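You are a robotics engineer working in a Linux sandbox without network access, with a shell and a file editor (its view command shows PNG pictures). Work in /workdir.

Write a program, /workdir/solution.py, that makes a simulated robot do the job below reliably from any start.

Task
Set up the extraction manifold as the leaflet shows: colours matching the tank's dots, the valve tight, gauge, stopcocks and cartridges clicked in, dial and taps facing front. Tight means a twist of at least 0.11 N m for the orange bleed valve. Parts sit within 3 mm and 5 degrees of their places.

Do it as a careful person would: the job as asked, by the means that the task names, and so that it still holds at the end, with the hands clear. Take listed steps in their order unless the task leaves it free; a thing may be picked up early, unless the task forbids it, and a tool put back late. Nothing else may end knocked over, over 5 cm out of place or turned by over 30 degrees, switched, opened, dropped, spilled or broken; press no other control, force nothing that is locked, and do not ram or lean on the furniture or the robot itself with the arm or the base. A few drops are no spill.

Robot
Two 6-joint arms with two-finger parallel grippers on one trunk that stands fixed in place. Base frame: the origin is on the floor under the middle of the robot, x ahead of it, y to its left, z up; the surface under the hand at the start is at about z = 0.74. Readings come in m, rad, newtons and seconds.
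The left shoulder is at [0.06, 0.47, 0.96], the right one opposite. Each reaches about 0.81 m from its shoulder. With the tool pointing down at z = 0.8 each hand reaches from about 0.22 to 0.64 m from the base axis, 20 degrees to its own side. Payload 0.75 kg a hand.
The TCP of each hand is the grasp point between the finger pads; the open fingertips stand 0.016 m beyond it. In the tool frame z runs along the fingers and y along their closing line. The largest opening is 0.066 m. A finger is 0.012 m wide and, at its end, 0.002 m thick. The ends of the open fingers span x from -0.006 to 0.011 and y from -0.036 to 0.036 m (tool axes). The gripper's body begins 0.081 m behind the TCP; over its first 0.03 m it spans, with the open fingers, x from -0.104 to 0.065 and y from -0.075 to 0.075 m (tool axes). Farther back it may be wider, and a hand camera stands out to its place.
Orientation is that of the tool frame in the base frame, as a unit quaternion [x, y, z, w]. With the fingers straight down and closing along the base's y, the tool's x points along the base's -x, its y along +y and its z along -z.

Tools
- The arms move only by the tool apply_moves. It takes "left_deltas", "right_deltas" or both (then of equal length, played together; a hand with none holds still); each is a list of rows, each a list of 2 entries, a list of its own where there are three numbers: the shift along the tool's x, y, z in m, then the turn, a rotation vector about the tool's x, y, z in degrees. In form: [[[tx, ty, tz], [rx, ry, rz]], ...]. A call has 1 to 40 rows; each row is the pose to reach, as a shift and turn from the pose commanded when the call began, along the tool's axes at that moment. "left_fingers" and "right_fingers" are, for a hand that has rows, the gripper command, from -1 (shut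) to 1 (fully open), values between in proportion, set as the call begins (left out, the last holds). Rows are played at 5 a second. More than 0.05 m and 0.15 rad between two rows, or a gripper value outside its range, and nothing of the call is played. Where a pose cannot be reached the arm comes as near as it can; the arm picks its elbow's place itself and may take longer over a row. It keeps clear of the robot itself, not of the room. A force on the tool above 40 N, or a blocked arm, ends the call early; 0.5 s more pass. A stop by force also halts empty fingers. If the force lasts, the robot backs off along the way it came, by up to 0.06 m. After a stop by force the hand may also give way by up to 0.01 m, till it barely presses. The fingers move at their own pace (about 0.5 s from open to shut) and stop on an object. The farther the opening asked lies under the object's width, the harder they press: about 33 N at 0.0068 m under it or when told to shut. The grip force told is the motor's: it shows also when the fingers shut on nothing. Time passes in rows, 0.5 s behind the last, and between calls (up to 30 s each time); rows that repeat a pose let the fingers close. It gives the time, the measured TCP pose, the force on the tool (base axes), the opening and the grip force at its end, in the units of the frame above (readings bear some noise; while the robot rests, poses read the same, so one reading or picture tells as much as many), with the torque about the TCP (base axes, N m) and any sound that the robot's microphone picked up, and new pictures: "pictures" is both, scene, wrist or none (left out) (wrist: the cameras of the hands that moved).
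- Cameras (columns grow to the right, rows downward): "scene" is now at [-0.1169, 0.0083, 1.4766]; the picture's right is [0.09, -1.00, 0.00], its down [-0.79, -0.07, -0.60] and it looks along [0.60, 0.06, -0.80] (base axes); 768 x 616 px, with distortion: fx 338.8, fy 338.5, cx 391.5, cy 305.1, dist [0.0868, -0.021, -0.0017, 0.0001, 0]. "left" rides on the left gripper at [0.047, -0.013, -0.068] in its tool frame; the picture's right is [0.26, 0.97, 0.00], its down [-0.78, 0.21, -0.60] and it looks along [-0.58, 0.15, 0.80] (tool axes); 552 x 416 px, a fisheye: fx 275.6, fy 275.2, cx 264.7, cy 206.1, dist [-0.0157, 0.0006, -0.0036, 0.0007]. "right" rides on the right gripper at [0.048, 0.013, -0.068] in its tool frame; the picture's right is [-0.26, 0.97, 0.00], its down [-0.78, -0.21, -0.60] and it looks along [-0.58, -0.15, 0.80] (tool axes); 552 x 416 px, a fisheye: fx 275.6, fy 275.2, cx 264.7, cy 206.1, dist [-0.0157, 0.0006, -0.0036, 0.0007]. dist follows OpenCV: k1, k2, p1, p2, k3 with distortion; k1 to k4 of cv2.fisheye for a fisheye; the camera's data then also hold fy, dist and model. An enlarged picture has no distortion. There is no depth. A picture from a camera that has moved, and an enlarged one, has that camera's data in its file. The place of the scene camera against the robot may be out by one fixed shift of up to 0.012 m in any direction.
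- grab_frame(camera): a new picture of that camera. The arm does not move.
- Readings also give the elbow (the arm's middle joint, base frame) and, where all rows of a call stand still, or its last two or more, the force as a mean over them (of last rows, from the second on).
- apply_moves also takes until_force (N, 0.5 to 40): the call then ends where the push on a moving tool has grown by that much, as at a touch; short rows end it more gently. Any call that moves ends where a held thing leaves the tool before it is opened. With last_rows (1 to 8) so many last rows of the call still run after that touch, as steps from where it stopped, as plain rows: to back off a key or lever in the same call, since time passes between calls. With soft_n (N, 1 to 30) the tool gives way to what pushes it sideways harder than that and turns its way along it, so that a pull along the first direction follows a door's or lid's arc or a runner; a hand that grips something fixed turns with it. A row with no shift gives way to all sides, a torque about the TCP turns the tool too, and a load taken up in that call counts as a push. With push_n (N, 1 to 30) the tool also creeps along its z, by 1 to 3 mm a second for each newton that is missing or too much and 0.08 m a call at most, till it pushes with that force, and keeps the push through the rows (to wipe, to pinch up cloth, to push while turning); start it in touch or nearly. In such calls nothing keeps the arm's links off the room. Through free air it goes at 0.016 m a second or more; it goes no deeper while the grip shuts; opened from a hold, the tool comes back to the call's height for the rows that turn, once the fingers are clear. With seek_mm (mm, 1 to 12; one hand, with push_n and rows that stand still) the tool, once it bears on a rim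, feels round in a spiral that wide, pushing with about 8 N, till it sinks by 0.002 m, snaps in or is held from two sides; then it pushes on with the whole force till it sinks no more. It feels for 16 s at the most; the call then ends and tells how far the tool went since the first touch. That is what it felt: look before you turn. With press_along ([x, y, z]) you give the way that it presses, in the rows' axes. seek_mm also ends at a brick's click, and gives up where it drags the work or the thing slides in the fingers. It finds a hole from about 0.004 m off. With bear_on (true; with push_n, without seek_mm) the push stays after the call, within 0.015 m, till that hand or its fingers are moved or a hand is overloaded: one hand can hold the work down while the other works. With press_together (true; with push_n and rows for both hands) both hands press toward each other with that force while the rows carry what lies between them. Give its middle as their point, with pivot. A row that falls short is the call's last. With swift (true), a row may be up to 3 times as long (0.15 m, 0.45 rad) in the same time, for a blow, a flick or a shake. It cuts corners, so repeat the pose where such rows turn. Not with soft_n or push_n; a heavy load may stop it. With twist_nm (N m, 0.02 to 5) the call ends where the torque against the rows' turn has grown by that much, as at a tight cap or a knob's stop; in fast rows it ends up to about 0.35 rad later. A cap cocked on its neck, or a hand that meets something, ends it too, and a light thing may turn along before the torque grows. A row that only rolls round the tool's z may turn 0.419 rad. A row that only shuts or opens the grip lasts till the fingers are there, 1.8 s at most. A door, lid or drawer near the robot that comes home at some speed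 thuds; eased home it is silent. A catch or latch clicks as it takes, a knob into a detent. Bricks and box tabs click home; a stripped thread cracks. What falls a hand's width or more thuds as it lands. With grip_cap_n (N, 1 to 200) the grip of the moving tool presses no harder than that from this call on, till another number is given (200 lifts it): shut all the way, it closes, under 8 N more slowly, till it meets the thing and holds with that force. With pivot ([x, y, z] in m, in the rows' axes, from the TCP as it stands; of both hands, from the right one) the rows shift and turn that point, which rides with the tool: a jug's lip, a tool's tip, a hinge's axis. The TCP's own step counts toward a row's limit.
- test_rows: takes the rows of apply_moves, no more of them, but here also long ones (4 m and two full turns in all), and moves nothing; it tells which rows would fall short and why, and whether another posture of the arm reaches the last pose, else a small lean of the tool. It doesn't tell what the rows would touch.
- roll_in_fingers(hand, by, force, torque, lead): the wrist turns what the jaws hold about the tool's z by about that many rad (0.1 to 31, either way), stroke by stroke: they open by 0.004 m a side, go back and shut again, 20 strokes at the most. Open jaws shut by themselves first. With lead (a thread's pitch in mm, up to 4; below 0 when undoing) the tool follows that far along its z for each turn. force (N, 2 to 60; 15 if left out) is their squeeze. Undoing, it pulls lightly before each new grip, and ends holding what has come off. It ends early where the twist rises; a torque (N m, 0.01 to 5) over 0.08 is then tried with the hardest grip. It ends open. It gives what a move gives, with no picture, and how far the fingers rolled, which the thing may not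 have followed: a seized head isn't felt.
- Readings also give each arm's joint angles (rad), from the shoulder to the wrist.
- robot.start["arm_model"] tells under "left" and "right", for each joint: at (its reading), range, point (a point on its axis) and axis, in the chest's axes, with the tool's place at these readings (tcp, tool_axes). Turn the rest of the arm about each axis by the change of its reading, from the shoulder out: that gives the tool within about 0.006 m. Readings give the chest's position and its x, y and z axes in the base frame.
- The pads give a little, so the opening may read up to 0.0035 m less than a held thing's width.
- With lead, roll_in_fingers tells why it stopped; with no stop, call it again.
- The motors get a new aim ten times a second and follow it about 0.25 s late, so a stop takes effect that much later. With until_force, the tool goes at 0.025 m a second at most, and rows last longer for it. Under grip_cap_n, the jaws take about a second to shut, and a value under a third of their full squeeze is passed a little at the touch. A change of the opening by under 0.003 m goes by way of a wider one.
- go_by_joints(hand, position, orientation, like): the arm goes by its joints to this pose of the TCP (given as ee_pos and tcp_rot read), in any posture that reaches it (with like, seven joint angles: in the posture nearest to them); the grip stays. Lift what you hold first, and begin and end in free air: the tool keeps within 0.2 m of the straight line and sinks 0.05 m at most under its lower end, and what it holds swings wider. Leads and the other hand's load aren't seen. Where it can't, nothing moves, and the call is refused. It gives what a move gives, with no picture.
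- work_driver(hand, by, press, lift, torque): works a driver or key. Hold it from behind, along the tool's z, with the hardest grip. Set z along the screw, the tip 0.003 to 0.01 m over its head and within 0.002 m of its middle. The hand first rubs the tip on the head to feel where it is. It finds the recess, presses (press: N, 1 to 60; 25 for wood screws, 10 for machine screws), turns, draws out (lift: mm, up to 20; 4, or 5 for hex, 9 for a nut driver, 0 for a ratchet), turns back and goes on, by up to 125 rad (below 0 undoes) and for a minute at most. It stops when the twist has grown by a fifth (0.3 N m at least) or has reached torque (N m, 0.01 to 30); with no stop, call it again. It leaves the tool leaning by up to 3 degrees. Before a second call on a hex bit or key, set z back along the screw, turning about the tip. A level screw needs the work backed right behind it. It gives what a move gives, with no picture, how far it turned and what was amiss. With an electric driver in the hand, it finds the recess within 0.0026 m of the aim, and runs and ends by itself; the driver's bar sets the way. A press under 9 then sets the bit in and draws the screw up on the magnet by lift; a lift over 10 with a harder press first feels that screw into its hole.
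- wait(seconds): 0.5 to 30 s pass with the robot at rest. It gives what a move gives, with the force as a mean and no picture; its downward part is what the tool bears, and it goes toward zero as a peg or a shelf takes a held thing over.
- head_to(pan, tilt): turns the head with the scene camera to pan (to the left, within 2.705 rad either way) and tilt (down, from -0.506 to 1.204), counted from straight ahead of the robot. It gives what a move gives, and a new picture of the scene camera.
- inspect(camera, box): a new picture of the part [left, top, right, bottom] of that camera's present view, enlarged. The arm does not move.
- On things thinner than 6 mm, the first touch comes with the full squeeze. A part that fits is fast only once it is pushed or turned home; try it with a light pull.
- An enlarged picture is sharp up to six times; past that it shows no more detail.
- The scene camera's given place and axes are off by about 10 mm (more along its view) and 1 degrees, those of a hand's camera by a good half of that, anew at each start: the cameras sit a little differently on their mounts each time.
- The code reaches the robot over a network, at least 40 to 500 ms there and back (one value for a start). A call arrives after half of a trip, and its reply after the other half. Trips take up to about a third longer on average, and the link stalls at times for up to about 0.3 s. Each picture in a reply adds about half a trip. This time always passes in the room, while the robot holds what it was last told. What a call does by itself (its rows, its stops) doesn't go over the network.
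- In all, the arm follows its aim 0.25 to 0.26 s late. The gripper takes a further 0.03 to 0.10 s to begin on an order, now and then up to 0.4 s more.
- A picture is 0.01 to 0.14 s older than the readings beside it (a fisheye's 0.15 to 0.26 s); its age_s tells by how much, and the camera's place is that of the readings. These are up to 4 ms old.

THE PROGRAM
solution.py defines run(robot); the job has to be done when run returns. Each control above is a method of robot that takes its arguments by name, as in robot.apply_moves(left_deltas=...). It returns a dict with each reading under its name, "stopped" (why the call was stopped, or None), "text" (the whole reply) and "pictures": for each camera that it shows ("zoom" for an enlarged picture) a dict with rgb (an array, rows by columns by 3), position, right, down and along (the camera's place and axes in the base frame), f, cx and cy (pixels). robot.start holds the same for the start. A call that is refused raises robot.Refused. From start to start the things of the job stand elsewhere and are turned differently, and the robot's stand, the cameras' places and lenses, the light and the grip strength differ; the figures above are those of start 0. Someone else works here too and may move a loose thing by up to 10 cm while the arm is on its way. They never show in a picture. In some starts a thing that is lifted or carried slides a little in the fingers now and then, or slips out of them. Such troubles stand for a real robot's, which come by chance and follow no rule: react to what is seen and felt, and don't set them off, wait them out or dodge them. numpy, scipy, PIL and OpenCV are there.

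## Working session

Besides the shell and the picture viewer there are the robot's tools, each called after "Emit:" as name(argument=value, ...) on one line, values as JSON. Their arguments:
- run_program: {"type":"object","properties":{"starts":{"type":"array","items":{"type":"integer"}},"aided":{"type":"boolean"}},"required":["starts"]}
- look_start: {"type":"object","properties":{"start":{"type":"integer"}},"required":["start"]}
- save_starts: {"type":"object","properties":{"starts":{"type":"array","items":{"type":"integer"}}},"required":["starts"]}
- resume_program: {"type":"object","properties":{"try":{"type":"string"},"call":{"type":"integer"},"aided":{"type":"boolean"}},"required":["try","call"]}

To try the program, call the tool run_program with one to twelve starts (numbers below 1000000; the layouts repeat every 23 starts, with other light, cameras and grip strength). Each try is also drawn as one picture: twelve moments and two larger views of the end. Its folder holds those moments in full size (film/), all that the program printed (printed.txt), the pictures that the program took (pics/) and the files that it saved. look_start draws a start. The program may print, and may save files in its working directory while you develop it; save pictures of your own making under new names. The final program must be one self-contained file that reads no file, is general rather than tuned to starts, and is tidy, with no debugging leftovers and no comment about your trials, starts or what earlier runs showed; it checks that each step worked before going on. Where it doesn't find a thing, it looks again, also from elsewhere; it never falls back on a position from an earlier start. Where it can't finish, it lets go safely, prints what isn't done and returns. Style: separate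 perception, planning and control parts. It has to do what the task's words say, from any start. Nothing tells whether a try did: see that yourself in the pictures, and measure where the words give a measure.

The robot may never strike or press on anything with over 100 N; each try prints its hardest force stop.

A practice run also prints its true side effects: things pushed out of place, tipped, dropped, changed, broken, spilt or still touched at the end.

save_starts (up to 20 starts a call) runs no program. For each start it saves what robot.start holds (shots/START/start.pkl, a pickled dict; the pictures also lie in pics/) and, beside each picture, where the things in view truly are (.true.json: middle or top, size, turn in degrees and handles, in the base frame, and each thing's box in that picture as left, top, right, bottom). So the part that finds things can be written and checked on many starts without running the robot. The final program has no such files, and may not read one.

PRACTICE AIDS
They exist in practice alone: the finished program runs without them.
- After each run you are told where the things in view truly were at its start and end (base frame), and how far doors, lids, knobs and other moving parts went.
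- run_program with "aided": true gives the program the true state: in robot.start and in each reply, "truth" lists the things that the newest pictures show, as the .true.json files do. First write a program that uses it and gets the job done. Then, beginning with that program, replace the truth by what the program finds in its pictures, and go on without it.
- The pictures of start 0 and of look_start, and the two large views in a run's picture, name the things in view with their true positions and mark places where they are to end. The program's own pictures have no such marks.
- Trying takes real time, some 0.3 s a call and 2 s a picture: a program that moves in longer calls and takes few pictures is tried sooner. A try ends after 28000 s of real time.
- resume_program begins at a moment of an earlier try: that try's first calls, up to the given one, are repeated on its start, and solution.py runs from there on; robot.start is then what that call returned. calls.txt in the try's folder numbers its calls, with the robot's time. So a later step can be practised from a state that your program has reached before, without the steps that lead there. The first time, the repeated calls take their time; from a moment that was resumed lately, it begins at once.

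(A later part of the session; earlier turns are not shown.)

```bash
cd /workdir; cat dev/src/d_fit.py
```

```text
# ======================================================================================
# Perception: fitting shapes to pictures
# ======================================================================================


def ramp(value, low, high):
    return np.clip((value - low) / (high - low), 0, 1)


def paint_scores(rgb):
    """How much each pixel (0 to 1) looks like each paint; the paint is the last index."""
    hsv = cv2.cvtColor(np.ascontiguousarray(rgb, np.float32), cv2.COLOR_RGB2HSV)
    hue, sat, val = hsv[..., 0], hsv[..., 1], hsv[..., 2]

    def hue_near(middle, sure, possible):
        return ramp(np.abs((hue - middle + 180) % 360 - 180), possible, sure)

    lit = ramp(val, 0.10, 0.18)
    out = np.empty(hue.shape + (15,), np.float32)
    out[..., UNKNOWN] = out[..., HOLE] = out[..., GLASS] = 1
    out[..., RED] = hue_near(356, 11, 19) * ramp(sat, 0.3, 0.5) * lit
    out[..., ORANGE] = hue_near(21, 8, 15) * ramp(sat, 0.35, 0.55) * lit
    out[..., YELLOW] = hue_near(46, 9, 16) * ramp(sat, 0.3, 0.5) * lit
    out[..., BRASS] = hue_near(42, 13, 22) * ramp(sat, 0.3, 0.5) * ramp(val, 0.06, 0.14)
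    out[..., GREEN] = hue_near(135, 20, 33) * ramp(sat, 0.25, 0.45) * lit
    out[..., BLUE] = hue_near(225, 10, 17) * ramp(sat, 0.25, 0.55) * lit
    out[..., WHITE] = ramp(sat, 0.32, 0.2) * ramp(val, 0.35, 0.6)
    out[..., BLACK] = out[..., ROBOT] = ramp(val, 0.42, 0.24) * ramp(sat * val, 0.14, 0.07)
    out[..., GREY] = ramp(sat, 0.32, 0.2) * ramp(val, 0.68, 0.55) * ramp(val, 0.08, 0.16)
    out[..., MINT] = hue_near(140, 40, 65) * ramp(sat, 0.02, 0.07) * ramp(sat, 0.4, 0.28) * ramp(val, 0.35, 0.5)
    out[..., TABLE] = hue_near(209, 14, 25) * ramp(sat, 0.12, 0.22) * ramp(sat, 0.68, 0.55)
    return out


def spread(shift, turn):
    """A pose's covariance from the deviations of its shift (mm) and its turn (degrees), each one number or three."""
    return np.diag(np.r_[np.broadcast_to(shift, 3) * MM, np.broadcast_to(turn, 3) * DEG] ** 2)


class Frame:
    """A pose that rides on a parent. A thing is a frame with a shape."""

    def __init__(self, local=None, parent=None, shape=None):
        self.state = np.eye(4) if local is None else local.copy()
        self.parent, self.shape = parent, shape

    @property
    def local(self):
        return self.state

    @property
    def world(self):
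        return self.local if self.parent is None else self.parent.world @ self.local

    def line(self):
        """This frame and all that it rides on."""
        return [self] + (self.parent.line() if self.parent else [])

    def rides_on(self, other):
        return other in self.line()

    def nudge(self, step):
        self.state = nudged(self.state, step)

    def gain(self):
        """The frame's shift and turn, in its own axes, for each number of a nudge."""
        return np.eye(6)


class Joints(Frame):
    """The tool's pose by an arm's joint readings. What is unsure here are the readings' offsets."""

    def __init__(self, chain, parent):
        super().__init__(parent=parent)
        self.chain, self.state, self.angles, self._known = chain, np.zeros(6), np.zeros(6), (None, None)

    @property
    def local(self):
        q = self.angles + self.state
        if not np.array_equal(q, self._known[0]):
            self._known = q, self.chain.forward(q)
        return self._known[1]

    def nudge(self, step):
        self.state = self.state + step

    def gain(self):
        return np.kron(np.eye(2), self.local[:3, :3].T) @ self.chain.jacobian(self.angles + self.state)


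class Belief:
    """How unsure the frames are, all together: one covariance with six rows for each."""

    def __init__(self):
        self.frames, self.cov = [], np.zeros((0, 0))

    def rows(self, frames):
        return np.concatenate([6 * self.frames.index(f) + np.arange(6) for f in frames])

    def doubt(self, frame, cov, keep=0.0):
        """Keep this share of what is known of the frame's error, and add a new one."""
        if frame not in self.frames:
            self.frames.append(frame)
            self.cov = np.pad(self.cov, (0, 6))
        rows = self.rows([frame])
        self.cov[rows] *= keep
        self.cov[:, rows] *= keep
        self.cov[np.ix_(rows, rows)] += cov

    def _sway(self, carrier, place):
        """How a place that rides on the carrier moves, in its own axes, with each of the unsure numbers."""
        out = np.zeros((6, len(self.cov)))
        for frame in carrier.line() if carrier else []:
            if frame in self.frames:
                D = inv(place) @ frame.world
                R = D[:3, :3]
                out[:, self.rows([frame])] = np.block([[R, skew(D[:3, 3]) @ R], [np.zeros((3, 3)), R]]) @ frame.gain()
        return out

    def between(self, frame, other, place):
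        """The covariance of a place on the frame as seen from the other frame."""
        sway = self._sway(frame, place) - self._sway(other, place)
        return sway @ self.cov @ sway.T

    def attach(self, frame, parent):
        """Let the frame ride on another parent from now on, without moving it."""
        place = frame.world
        change = np.eye(len(self.cov))
        change[self.rows([frame])] = self._sway(frame, place) - self._sway(parent, place)
        self.cov = change @ self.cov @ change.T
        frame.state, frame.parent = (inv(parent.world) @ place if parent else place), parent

    def learn(self, frames, step, cov):
        """These frames were nudged by the step and are now as sure as cov says; let the others follow."""
        rows = self.rows(frames)
        before = self.cov[np.ix_(rows, rows)]
        gain = np.linalg.solve(before, self.cov[rows]).T
        for frame, follow in zip(self.frames, (gain @ step).reshape(-1, 6)):
            if frame not in frames:
                frame.nudge(follow)
        self.cov = self.cov - gain @ (before - cov) @ gain.T
        self.cov = (self.cov + self.cov.T) / 2

    def observe(self, frame, other, place, wanted, noise):
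        """Learn that a place on the frame lies as wanted, seen from the other frame, within the noise."""
        sway = self._sway(frame, place) - self._sway(other, place)
        gain = self.cov @ sway.T @ np.linalg.inv(sway @ self.cov @ sway.T + noise)
        for each, step in zip(self.frames, (gain @ step_between(place, wanted)).reshape(-1, 6)):
            each.nudge(step)
        self.cov = self.cov - gain @ sway @ self.cov
        self.cov = (self.cov + self.cov.T) / 2


class View:
    """An enlarged picture (these have no distortion) and the frame of the camera that took it."""

    TABLE_COLOUR = np.array([0.44, 0.53, 0.62])

    def __init__(self, picture, camera, balance=1.0):
        self.image = (picture['rgb'] * (balance / 255)).astype(np.float32)
        self.f, self.centre = picture['f'], np.array([picture['cx'], picture['cy']]) - 0.5
        self.size = np.array(self.image.shape[1::-1])
        self.camera = camera
        self._blurred, self._scores = {}, {}

    def crop(self, points, margin):
        """Keep only what lies within the margin round the points."""
        pixels = self.project(points)
        pad = 20 + self.f * margin / np.linalg.norm(points - self.camera.world[:3, 3], axis=1).min()
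        low = np.clip(pixels.min(0) - pad, 0, self.size - 16).astype(int)
        high = np.clip(pixels.max(0) + pad, low + 16, self.size).astype(int)
        self.image, self.centre, self.size = self.image[low[1]:high[1], low[0]:high[0]].copy(), self.centre - low, high - low
        return self

    def project(self, points):
        p = apply(inv(self.camera.world), points)
        return self.centre + self.f * p[..., :2] / np.maximum(p[..., 2:], 1e-6)

    def rays(self, pixels):
        p = (np.asarray(pixels, float) - self.centre) / self.f
        return unit(np.concatenate([p, np.ones(p.shape[:-1] + (1,))], -1)) @ self.camera.world[:3, :3].T

    def at_height(self, pixels, z):
        eye, rays = self.camera.world[:3, 3], self.rays(pixels)
        return eye + rays * (z - eye[2]) / rays[..., 2:]

    def holds(self, pixels, margin=0):
        return ((pixels >= margin) & (pixels <= self.size - 1 - margin)).all(-1)

    def colours(self, pixels, blur):
        blur = round(blur * 2) / 2
        if blur not in self._blurred:
            self._blurred[blur] = cv2.GaussianBlur(self.image, (0, 0), max(blur, 0.6))
        if pixels is None:
            return self._blurred[blur]
        return cv2.remap(self._blurred[blur], pixels.astype(np.float32), None, cv2.INTER_LINEAR,
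                         borderMode=cv2.BORDER_REPLICATE)

    def balance(self, things):
        """The gain for each channel that gives the table its known colour."""
        pixels = np.mgrid[:self.size[0]:8, :self.size[1]:8].reshape(2, -1).T
        x, y, _ = self.at_height(pixels, TABLE_TOP).T
        pixels = pixels[(self.cast(things, pixels)[1] == TABLE) & (x > 0.3) & (x < 0.8) & (np.abs(y) < 0.5)]
        rgb = self.image[pixels[:, 1], pixels[:, 0]]
        if len(rgb) < 200:
            return np.ones(3)
        blueness = rgb[:, 2] - rgb[:, 0]
        return np.clip(self.TABLE_COLOUR / np.median(rgb[blueness >= np.median(blueness)], axis=0), 0.6, 1.6)

    def paints_within(self, radius):
        """Coarse maps of where each paint is near, followed by maps of where something else is near."""
        cell = max(1, round(radius / 2))
        fine = max(1, min(cell, 2))
        if fine not in self._scores:
            self._scores[fine] = paint_scores(cv2.resize(self.colours(None, 0.6), None, fx=1 / fine, fy=1 / fine,
                                                         interpolation=cv2.INTER_AREA))
        scores = np.dstack([self._scores[fine], 1 - self._scores[fine]])
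        scores = cv2.dilate(scores, np.ones((math.ceil(cell / fine),) * 2, np.uint8))
        scores = cv2.resize(scores, None, fx=fine / cell, fy=fine / cell, interpolation=cv2.INTER_NEAREST_EXACT)
        scores = cv2.GaussianBlur(cv2.dilate(scores, np.ones((3, 3), np.uint8)), (3, 3), 0)
        return cell, np.pad(scores, ((1, 1), (1, 1), (0, 0)), constant_values=0.2)

    def cast(self, things, pixels):
        """Distance, paint and index of the thing that each pixel should show."""
        eye, rays = self.camera.world[:3, 3], self.rays(pixels)
        depth, paint, owner = np.full(len(rays), np.inf), np.full(len(rays), UNKNOWN), np.full(len(rays), -1)
        for k, thing in enumerate(things):
            T = inv(thing.world)
            own_eye, own_rays = apply(T, eye), rays @ T[:3, :3].T
            way = thing.shape.middle - own_eye
            near = np.flatnonzero(way @ way - np.maximum(own_rays @ way, 0) ** 2 < thing.shape.reach ** 2)
            if len(near):
                t, p = thing.shape.cast(own_eye, own_rays[near])
                front = t < depth[near]
                near = near[front]
                depth[near], paint[near], owner[near] = t[front], p[front], k
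        return depth, paint, owner


class Edges:
    """The edge points of some things that a view should show, with the paints at their two sides."""

    def __init__(self, view, targets, things, spacing=9):
        self.view, self.targets = view, targets
        C = view.camera.world
        eye = C[:3, 3]
        found = []
        for k, thing in enumerate(targets):
            T = thing.world
            own, along = thing.shape.outline(apply(inv(T), eye), spacing / view.f)
            found.append(np.column_stack([own, apply(T, own), along @ T[:3, :3].T, np.full(len(own), k)]))
        found = np.vstack(found)
        index = np.flatnonzero(((found[:, 3:6] - eye) @ C[:3, 2] > 0.02) & view.holds(view.project(found[:, 3:6]), 4))
        own, points, along, owner = np.hsplit(found[index], [3, 6, 9])
        pixels = view.project(points)
        normals = unit(view.project(points + along * 1e-5) - pixels)[:, ::-1] * [1, -1]
        distance = np.linalg.norm(points - eye, axis=1)
        gap = np.clip(0.35 * MM * view.f / distance, 1.5, 4)[:, None]
        depth, paint, _ = view.cast(things, np.vstack([pixels, pixels + gap * normals, pixels - gap * normals]))
        depth, paint = depth.reshape(3, -1), paint.reshape(3, -1)
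        clear = (depth[0] > distance - 0.4 * MM) & (depth[1:].min(0) > distance - 2 * MM - 6 * gap[:, 0] * distance / view.f)
        keep = clear & (paint[1] != paint[2]) & ~np.isin(paint[1:], VAGUE).all(0)
        self.index, self.own, self.owner = index[keep], own[keep], owner[keep, 0].astype(int)
        self.points, self.pixels, self.normals = points[keep], pixels[keep], normals[keep]
        self.paints, self.scale = paint[1:, keep], view.f / distance[keep]

    def __len__(self):
        return len(self.points)

    def search(self, reach):
        """Look along the normals, so many pixels far, for the three likeliest edges at each point."""
        step = max(0.7, reach / 14)
        side = max(2, round(2.1 / step))
        n = math.ceil(reach / step) + side
        line = self.pixels[:, None] + self.normals[:, None] * (np.arange(-n, n + 1) * step)[None, :, None]
        across = self.normals[:, None, ::-1] * [1.5, -1.5]
        rgb = sum(self.view.colours(line + s * across, 0.6 * step) for s in (-1, 0, 1)) / 3
        change = np.linalg.norm(rgb[:, 2:] - rgb[:, :-2], axis=2)
        level = rgb[:, 1:-1].max(2)
        scores, rows = paint_scores(rgb), np.arange(len(self))
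        first, second = scores[rows, :, self.paints[0]], scores[rows, :, self.paints[1]]
        vague = np.isin(self.paints, VAGUE)[..., None]
        first, second = np.where(vague[0], 1 - 0.8 * second, first), np.where(vague[1], 1 - 0.8 * first, second)
        before, here, after = (change[:, side - 1 + k:change.shape[1] - side + 1 + k] for k in (-1, 0, 1))
        worth = (ramp(here / (0.15 + level[:, side - 1:level.shape[1] - side + 1]), 0.02, 0.2)
                 * (0.03 + first[:, 2 * side:]) * (0.15 + second[:, :-2 * side])
                 * (here > before) * (here >= after) * self.view.holds(line[:, side:-side], 2))
        worth = worth * np.sqrt(here / (here.max(1, keepdims=True) + 1e-6))
        best = np.argsort(-worth, axis=1)[:, :3]
        before, here, after, self.worth = (np.take_along_axis(v, best, 1) for v in (before, here, after, worth))
        fine = np.clip(0.5 * (before - after) / np.minimum(before - 2 * here + after, -1e-9), -0.5, 0.5)
        self.offsets = (best - (n - side) + fine) * step

    def likeness(self, places, radius):
        """For each set of places of the points: how many find their two paints within the radius."""
        cell, maps = self.view.paints_within(radius)
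        vague = np.isin(self.paints, VAGUE)
        wanted = np.where(vague, self.paints[::-1] + 15, self.paints)
        found = 1
        for side, sign in enumerate((1, -1)):
            at = ((places + sign * 0.8 * radius * self.normals + 0.5) / cell + 1).astype(np.int32)
            found = found * maps[np.clip(at[..., 1], 0, maps.shape[0] - 1), np.clip(at[..., 0], 0, maps.shape[1] - 1), wanted[side]]
        return found.sum(-1)

    def slopes(self, frames, way=None):
        """How far each point moves along its normal (or another way in the picture) for a step of each frame."""
        C = self.view.camera.world
        p = apply(inv(C), self.points)
        way = self.normals if way is None else np.broadcast_to(way, self.normals.shape)
        pull = np.column_stack([way, -(way * p[:, :2]).sum(1) / p[:, 2]])
        pull = (pull * self.view.f / p[:, 2:]) @ C[:3, :3].T
        columns = []
        for frame in frames:
            T = frame.world
            sign = np.array([t.rides_on(frame) for t in self.targets], float)[self.owner] - self.view.camera.rides_on(frame)
            own = pull @ T[:3, :3]
            columns.append(sign[:, None] * np.hstack([own, np.cross(apply(inv(T), self.points), own)]) @ frame.gain())
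        return np.hstack(columns)


class Fit:
    """Moves the unsure frames until the shapes' edges lie on the edges in the pictures. Ends with keep or undo.

    A sighting is a view and the things to trace in it; any of the things given besides may hide them.
    """

    ALIKE = 5.0

    def __init__(self, belief, sightings, things):
        self.belief, self.sightings, self.things = belief, sightings, things
        carriers = {f for view, targets in sightings for end in [view.camera] + targets for f in end.line()}
        self.frames = [f for f in belief.frames if f in carriers]
        self.before = [f.state for f in self.frames]
        rows = belief.rows(self.frames)
        self.cov = belief.cov[np.ix_(rows, rows)]
        self.prior = self.info = np.linalg.inv(self.cov)
        self.step, self.edges = np.zeros(len(rows)), []

    def _trace(self, spacing):
        return [e for e in (Edges(view, targets, self.things, spacing) for view, targets in self.sightings) if len(e) > 3]

    def _nudge(self, step):
        self.step = self.step + step
        for frame, own in zip(self.frames, step.reshape(-1, 6)):
            frame.nudge(own)

    def hunt(self, tries=1000):
        """A rough search through all that the belief allows, for when the edges may be far off."""
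        edges = self._trace(14)
        if not edges:
            return self
        root = np.linalg.cholesky(self.cov)
        slopes = [np.stack([e.slopes(self.frames, way) for way in np.eye(2)], 1) @ root for e in edges]
        flat = np.concatenate(slopes).reshape(-1, len(root))
        sizes, ways = np.linalg.eigh(flat.T @ flat / len(flat))
        ways = ways[:, sizes > min(0.25, 0.5 * sizes[-1])]
        slopes = [s @ ways for s in slopes]
        ranges = [math.sqrt(np.median((s ** 2).sum((1, 2)))) for s in slopes]
        rng, best, width = np.random.default_rng(0), np.zeros((1, ways.shape[1])), 1.0
        while width * max(ranges) > 5:
            draws = best[rng.integers(len(best), size=tries)] + width * rng.normal(size=(tries, best.shape[1]))
            draws = np.vstack([best, draws])
            score = -0.0015 * len(flat) * (draws ** 2).sum(1)
            for e, s, r in zip(edges, slopes, ranges):
                places = e.pixels + (draws @ s.reshape(-1, best.shape[1]).T).reshape(len(draws), -1, 2)
                score = score + e.likeness(places, max(3.0, 0.3 * width * r))
            best = draws[np.argsort(-score)[:12]]
            width, tries = width * 0.55, 400
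        self._nudge(root @ ways @ best[0])
        return self

    def run(self, reaches=(14, 9, 5, 4)):
        """One round for each reach: how many pixels an edge may lie from where it is expected."""
        for reach in reaches:
            self.edges = self._trace(9)
            if self.edges:
                self._round(reach)
        return self

    def _round(self, reach):
        for e in self.edges:
            e.search(reach)
        J = np.vstack([e.slopes(self.frames) for e in self.edges])
        offsets, worth, scale = (np.concatenate([getattr(e, n) for e in self.edges]) for n in ('offsets', 'worth', 'scale'))
        noise = np.hypot(max(0.45, reach / 20), 0.1 * MM * scale)
        step = np.zeros(len(self.step))
        for share in (0.6, 0.4, 0.25, 0.15, 0.1, 0.05, 0, 0):
            width = np.hypot(share * reach, 1.5 * noise)
            near = worth * np.exp(-0.5 * ((offsets - (J @ step)[:, None]) / width[:, None]) ** 2)
            total = near.sum(1)
            weight = total / (total + 0.12) / (self.ALIKE * (noise ** 2 + (0.2 * share * reach) ** 2))
            aim = (near * offsets).sum(1) / (total + 1e-12)
            self.info = self.prior + J.T @ (J * weight[:, None])
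            step = np.linalg.solve(self.info, J.T @ (weight * aim) - self.prior @ self.step)
        self._nudge(step)
        for e, t in zip(self.edges, np.split(total, np.cumsum([len(e) for e in self.edges])[:-1])):
            e.matched = t > 0.12

    def support(self, thing, view=None):
        """The share of the thing's expected edge points that were found, and how many were expected."""
        found = [e.matched[e.owner == e.targets.index(thing)] for e in self.edges
                 if view in (None, e.view) and thing in e.targets]
        found = np.concatenate(found) if found else np.zeros(0)
        return float(found.sum() / max(len(found), 1)), len(found)

    def surprise(self):
        """By how many deviations the frames had to move."""
        return math.sqrt(self.step @ self.prior @ self.step)

    def keep(self):
        self.belief.learn(self.frames, self.step, np.linalg.inv(self.info))

    def undo(self):
        for frame, state in zip(self.frames, self.before):
            frame.state = state
```

```bash
cd /workdir; cat dev/src/d_search.py dev/src/e1_arm.py dev/src/e2_eyes.py dev/src/f_world.py
```

```text
class Chart:
    """A view cut into cells: how much better each paint would explain a cell than the known things do."""

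    def __init__(self, view, things, cell):
        self.view = view
        self.size = np.maximum(view.size // cell, 1).astype(int)
        self.cell = view.size / self.size
        self.grid = self.pixels(np.mgrid[:self.size[1], :self.size[0]][::-1].transpose(1, 2, 0))
        self.rays = view.rays(self.grid)
        depth, paint, _ = view.cast(things, self.grid.reshape(-1, 2))
        self.depth, paint = depth.reshape(self.size[::-1]), paint.reshape(self.size[::-1])
        rgb = cv2.resize(view.image, tuple(2 * self.size if cell > 2.5 else self.size), interpolation=cv2.INTER_AREA)
        scores, light = paint_scores(rgb), rgb.max(2) + 0.01
        glare = scores[..., WHITE] * ramp(light, 0.45, 0.55) * ramp((rgb[..., 2] - rgb[..., 0]) / light, 0.07, 0.15)
        scores[..., TABLE] = np.maximum(scores[..., TABLE], glare) * ramp(light, 0.24, 0.33)
        scores[..., WHITE] -= glare
        expected = (paint[..., None] == np.arange(15)).astype(np.uint8)
        board = paint == GREY
        if board.sum() > 50:
            shade = light / np.median(cv2.resize(light, tuple(self.size))[board])
            bright, dark = ramp(shade, 1.1, 1.28), ramp(shade, 0.88, 0.68)
            scores[..., WHITE] = np.maximum(scores[..., WHITE], bright * scores[..., GREY])
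            scores[..., BLACK] = np.maximum(0.3 * scores[..., BLACK], dark * np.maximum(scores[..., BLACK], scores[..., GREY]))
            scores[..., GREY] *= 1 - 0.9 * np.maximum(bright, dark)
            holders = view.camera.world[2, 3] + self.rays[..., 2] * self.depth > TABLE_TOP + BOARD + MM
            expected[board & holders, BLACK] = 1
        scores[..., VAGUE] = 1 - scores[..., RED:ORANGE + 1].max(2, keepdims=True)
        self.scores = cv2.resize(scores, tuple(self.size), interpolation=cv2.INTER_AREA)
        explained = np.einsum('yxp,yxp->yx', self.scores, cv2.dilate(expected, np.ones((3, 3), np.uint8)))
        rim = np.ones((2 * math.ceil(0.02 * view.f / self.cell[0]) + 1,) * 2, np.uint8)
        explained += self.scores[..., ROBOT] * cv2.dilate(expected[..., ROBOT], rim)
        self.gains = (self.scores.transpose(2, 0, 1) - np.minimum(explained, 1)) * np.isfinite(self.depth)
        self.gains[BRASS] = np.maximum(self.gains[BRASS], self.scores[..., BLACK] - 1)

    def pixels(self, cells):
        return (cells + 0.5) * self.cell - 0.5

    def span(self, length, point):
        """How many cells a length covers at a point."""
        return length * self.view.f / self.cell[0] / norm(point - self.view.camera.world[:3, 3])

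    def table(self):
        """The pose and the half sides of the table as far as it is seen."""
        blue = cv2.morphologyEx((self.scores[..., TABLE] > 0.6).astype(np.uint8), cv2.MORPH_OPEN, np.ones((3, 3), np.uint8))
        outline = max(cv2.findContours(blue, cv2.RETR_EXTERNAL, cv2.CHAIN_APPROX_SIMPLE)[0], key=cv2.contourArea)
        points = self.view.at_height(self.pixels(outline[:, 0]), TABLE_TOP)
        middle, sides, turn = cv2.minAreaRect((points[:, :2] / MM).astype(np.float32))
        return pose(np.r_[np.multiply(middle, MM), TABLE_TOP], rot_z(turn * DEG)), np.divide(sides, 2)

    def spots(self, thing, allowed):
        """Pixels round which much of the thing's main paint is unexplained, the best first."""
        gain = np.maximum(self.gains[thing.paint], 0) * (self.rays[..., 2] < -0.2)
        some = gain > 0.05
        floor = self.view.at_height(self.grid[some], TABLE_TOP + thing.shape.middle[2])
        inside = allowed(floor)
        if not inside.any():
            return []
        gain[some] *= inside
        reach = self.span(thing.shape.reach, np.median(floor[inside], axis=0))
        heat, found = cv2.GaussianBlur(gain, (0, 0), max(0.25 * reach, 0.7)), []
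        least = max(0.05, 0.15 * heat.max())
        while len(found) < 10 and heat.max() > least:
            cell = cv2.minMaxLoc(heat)[3]
            cv2.circle(heat, cell, math.ceil(0.8 * reach), 0, -1)
            found.append(self.pixels(np.array(cell)))
        return found

    def rate(self, thing, place, slide=0.0):
        """How much a thing at this place, or slid by so much, explains: in all, as a share of itself; and the place."""
        camera, shape, middle = self.view.camera.world, thing.shape, apply(place, thing.shape.middle)
        if (middle - camera[:3, 3]) @ camera[:3, 2] < 0.02:
            return 0.0, 0.0, place
        halo, steps = (math.ceil(self.span(length, middle)) for length in (2 * MM + 0.04 * shape.reach, slide))
        pixels = self.view.project(np.vstack([middle, apply(place, shape.hull)]))
        low = np.clip(np.floor(pixels.min(0) / self.cell) - halo - 1, 0, self.size).astype(int)
        high = np.clip(np.ceil(pixels.max(0) / self.cell) + halo + 1, 0, self.size).astype(int)
        if (high - low < 3).any():
            return 0.0, 0.0, place
        window = np.s_[low[1]:high[1], low[0]:high[0]]
        depth, paint = shape.cast(apply(inv(place), camera[:3, 3]), self.rays[window].reshape(-1, 3) @ place[:3, :3])
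        depth, paint = depth.reshape(high[1] - low[1], -1), paint.reshape(high[1] - low[1], -1)
        body = np.isfinite(depth).astype(np.uint8)
        ring = cv2.dilate(body, np.ones((2 * halo + 3,) * 2, np.uint8)) - cv2.dilate(body, np.ones((3, 3), np.uint8))
        paint[(body == 0) | (paint == HOLE) | ((depth > self.depth[window] + 2 * MM) & (steps <= 2))] = UNKNOWN
        first, last = np.maximum(low - steps, 0), np.minimum(high + steps, self.size)
        around = np.s_[first[1]:last[1], first[0]:last[0]]
        unhidden = self.depth[around] > norm(middle - camera[:3, 3]) - shape.reach
        total = -cv2.matchTemplate(np.maximum(self.gains[thing.paint][around], 0) * unhidden, ring.astype(np.float32), cv2.TM_CCORR)
        areas = np.bincount(paint.ravel(), minlength=15) * (np.arange(15) != UNKNOWN)
        weights = np.where(np.isin(np.arange(15), list(COLOURS)) & thing.bulky, 4.0, 1.0)
        for each in np.flatnonzero(areas):
            mask = (paint == each).astype(np.float32)
            total += weights[each] * cv2.matchTemplate(self.gains[each][around] * unhidden, mask, cv2.TM_CCORR)
        _, best, _, at = cv2.minMaxLoc(total)
        moved = self.view.at_height(pixels[0] + (first + at - low) * self.cell, middle[2]) - middle
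        return best, best / (areas @ weights + 10), shifted(place, moved if steps else 0)


# ======================================================================================
# Perception: what is where
# ======================================================================================

SIDES = {'left': 1, 'right': -1}


def camera_pose(picture):
    axes = np.column_stack([picture['right'], picture['down'], picture['along']])
    return pose(picture['position'], Rotation.from_matrix(axes).as_matrix())


def tool_pose(reply, side):
    return pose(reply[f'{side}_ee_pos'], Rotation.from_quat(reply[f'{side}_tcp_rot']).as_matrix())


class Arm:
    """Where an arm truly is: its readings, their offsets, and a slack that changes as it moves."""

    SLACK = spread(0.8, 0.22)
    JITTER = spread(0.1, 0.04)

    def __init__(self, side, start, belief):
        self.side, self.belief = side, belief
        self.chain = Chain(start['arm_model'][side], np.array(start['chest position']))
        self.base = Frame()
        self.joints = Joints(self.chain, self.base)
        self.tool = Frame(parent=self.joints, shape=palm_shape(SIDES[side]))
        self.camera = Frame(inv(tool_pose(start, side)) @ camera_pose(start['pictures'][side]), self.tool)
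        self.fingers = [Frame(parent=self.tool, shape=finger_shape(k)) for k in (-1, 1)]
        self.limbs = [Frame(parent=self.base, shape=limb_shape(300)) for _ in range(2)]
        self.body = self.fingers + [self.tool] + self.limbs
        belief.doubt(self.base, spread(3, 0.1))
        belief.doubt(self.joints, np.diag(np.array([1.0, 1.0, 1.3, 2.2, 2.2, 2.2]) * DEG) ** 2)
        belief.doubt(self.tool, self.SLACK)
        belief.doubt(self.camera, spread((3.5, 3.5, 6), 0.6))
        self.width = WIDEST
        self.read(start)

    @property
    def angles(self):
        return self.joints.angles

    def read(self, reply):
        q = np.array(reply[f'{self.side}_joint angles'])[Chain.USED]
        reading = tool_pose(reply, self.side)
        for _ in range(2):
            T = self.chain.forward(q)
            weights = np.r_[[1 / (0.1 * MM)] * 3, [1 / (0.04 * DEG)] * 3]
            miss = np.r_[reading[:3, 3] - T[:3, 3], rotvec(reading[:3, :3] @ T[:3, :3].T)] * weights
            J = self.chain.jacobian(q) * weights[:, None]
            q = q + np.linalg.solve(J.T @ J + np.eye(6) / (0.1 * DEG) ** 2, J.T @ miss)
        travel = norm((q - self.angles) * [1, 1, 1, 0.5, 0.7, 0.3])
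        if travel > 3e-4:
            keep = math.exp(-travel / 0.8)
            self.tool.state = nudged(np.eye(4), keep * step_between(np.eye(4), self.tool.state))
            self.belief.doubt(self.tool, (1 - keep ** 2) * self.SLACK + self.JITTER, keep)
        self.joints.angles, self.width = q, reply[f'{self.side}_gripper_width']
        for k, finger in zip((-1, 1), self.fingers):
            finger.state = pose((0, k * self.width / 2, 0))
        points = self.chain.links(q + self.joints.state)[0]
        for limb, a, b in zip(self.limbs, points[1:], points[2:]):
            limb.state = pose(a, frame_along(b - a))

    def angles_for(self, T):
        """The joint readings at which the tool truly has this pose (or each of a stack of poses)."""
        return self.chain.inverse(inv(self.base.world) @ T @ inv(self.tool.local)) - self.joints.state

    def pose_at(self, q):
        return self.base.world @ self.chain.forward(q + self.joints.state) @ self.tool.local


class Eyes:
    """Takes enlarged pictures of places."""

    def __init__(self, link, cameras):
        self.link, self.cameras = link, cameras
        self.lenses = dict(link.robot.start['pictures'])
        self.balances = {name: np.ones(3) for name in cameras}

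    def pixels(self, name, points):
        """Where points lie in a camera's whole picture."""
        lens, p = self.lenses[name], apply(inv(self.cameras[name].world), points)
        off = np.maximum(np.hypot(p[:, 0], p[:, 1]), 1e-9)
        angle, k = np.arctan2(off, p[:, 2]), lens['dist']
        if lens['model'] == 'fisheye':
            out = angle * (1 + k[0] * angle ** 2 + k[1] * angle ** 4)
        else:
            out = np.tan(np.minimum(angle, 1.05))
            out = out * (1 + k[0] * out ** 2 + k[1] * out ** 4)
        return [lens['cx'], lens['cy']] + lens['f'] * p[:, :2] * (out / off)[:, None]

    def zoom(self, name, points, margin=8 * MM):
        """A view that holds the points, or None where they are not in the camera's picture."""
        camera, lens = self.cameras[name], self.lenses[name]
        size = np.array(lens['rgb'].shape[1::-1])
        pixels = self.pixels(name, points)
        pad = lens['f'] * margin / np.linalg.norm(points - camera.world[:3, 3], axis=1).min()
        low, high = np.maximum(pixels.min(0) - pad, 0), np.minimum(pixels.max(0) + pad, size)
        if (high - low < 4).any():
            return None
        half = np.maximum((high - low) / 2, size.min() / 12)
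        middle = np.clip((low + high) / 2, half, size - half)
        box = [int(v) for v in np.r_[middle - half, middle + half]]
        picture = self.link.call('inspect', camera=name, box=box)['pictures']['zoom']
        return View(picture, camera, self.balances[name]).crop(points, margin)


class Thing(Frame):
    """A thing in the room. It is sought by its main paint, in each of its attitudes."""

    def __init__(self, name, shape, paint=None, attitudes=()):
        super().__init__(shape=shape)
        self.name, self.paint, self.attitudes, self.found = name, paint, attitudes, paint is None
        self.bulky = shape.reach > 0.1

    def points(self):
        return apply(self.world, self.shape.hull)

    def middle(self):
        return apply(self.world, self.shape.middle)


class Part(Thing):
    def __init__(self, kind, colour=None):
        name = f'{COLOURS[colour]} {kind.name}' if colour else kind.name
        attitudes = [rot_z(yaw) @ rest for rest in kind.rests
                     for yaw in (Kind.HEADINGS[:1] if kind.round and abs(rest[2, 2]) > 0.9 else Kind.HEADINGS) * DEG]
        super().__init__(name, kind.shape(colour), colour or kind.paint, attitudes)
        self.kind, self.colour, self.seated = kind, colour, False


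class World:
    """All that is believed of the room, and the looks that improve it."""

    def __init__(self, link):
        start = link.robot.start
        self.belief = Belief()
        self.arms = {side: Arm(side, start, self.belief) for side in SIDES}
        link.arms = list(self.arms.values())
        self.camera = Frame()
        self.eyes = Eyes(link, {'scene': self.camera, **{side: arm.camera for side, arm in self.arms.items()}})
        self.table = Thing('table', slab_shape((0, 1100), (-900, 900), (-40, 0), TABLE))
        self.table.state = pose(EZ * TABLE_TOP)
        self.stand = Thing('stand', slab_shape((-300, 185), (-700, 700), (700, 840), ROBOT))
        self.back = Thing('leaflet and tub', slab_shape((205, 400), (-480, 330), (0, 300), GLASS), GLASS)
        facing = [rot_z(yaw * DEG) for yaw in range(-40, 41, 10)]
        self.tank = Thing('tank', tank_shape(), WHITE, facing)
        self.tray = Thing('tray', tray_shape(), GREY, facing)
        self.mat = Thing('mat', mat_shape(), GREY, facing)
        self.back.parent = self.tank
        self.parts = {}
        for kind in make_kinds().values():
            for colour in COLOURS if kind.name in ('tube', 'stopcock', 'cartridge') else [None]:
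                self.parts[kind.name, colour] = Part(kind, colour)

    def things(self, besides=None):
        fixed = [self.table, self.stand, self.back, self.tank, self.tray, self.mat]
        return [thing for thing in fixed + list(self.parts.values()) if thing.found and thing is not besides]

    def scenery(self):
        return self.things() + [piece for arm in self.arms.values() for piece in arm.body]

    def inland(self, points):
        """How far points are from the edge of the table; below zero beyond it."""
        return (self.table.shape.high - np.abs(apply(inv(self.table.world), points)))[..., :2].min(-1)

    def put(self, thing, place, cov):
        """Forget what was known of the thing's pose, and believe this."""
        thing.state, thing.parent, thing.found = place.copy(), None, True
        self.belief.doubt(thing, cov)

    def carrier(self, part):
        """What a part sits on in the end, and its pose there."""
        y, rack = SEATS.get(part.colour, 0), self.parts['rack', None]
        carrier, y, z = {
            'valve': (self.tank, PORT_Y, PORT_TOP - 11),
            'gauge': (self.tank, -PORT_Y, PORT_TOP - 11),
            'rack': (self.tank, 0, TANK_FLOOR),
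            'tube': (rack, y * np.sign(rack.world[1, 1]), RACK_FLOOR),
            'lid': (self.tank, 0, RIM - LID_SKIRT),
            'stopcock': (self.parts['lid', None], y, LID_PORT - 6.4),
            'cartridge': (self.parts.get(('stopcock', part.colour)), 0, STOPCOCK_TOP - 9)}[part.kind.name]
        return carrier, pose((0, y * MM, z * MM))

    def seat(self, part):
        carrier, local = self.carrier(part)
        return carrier.world @ local

    def study(self, targets, cameras, aim=None, margin=10 * MM):
        """Take pictures of the aim and fit the targets to them. The fit is still to be kept or undone."""
        aim = np.vstack([thing.points() for thing in targets]) if aim is None else aim
        views = {name: self.eyes.zoom(name, aim, margin) for name in cameras}
        sightings = [(view, targets + (self.arms[name].fingers if name in self.arms else []))
                     for name, view in views.items() if view]
        return Fit(self.belief, sightings, self.scenery()).hunt().run()

    def study_fingers(self, side):
        """Learn how the hand's camera sits from where it sees the fingers."""
        arm = self.arms[side]
        aim = np.vstack([apply(finger.world, finger.shape.corners[0]) for finger in arm.fingers])
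        view = self.eyes.zoom(side, aim, 12 * MM)
        fit = Fit(self.belief, [(view, arm.fingers)], arm.fingers).hunt(3000).run((20, 14, 9, 5, 4))
        good = min(fit.support(finger)[0] for finger in arm.fingers) > 0.6
        fit.keep() if good else fit.undo()
        return fit
```

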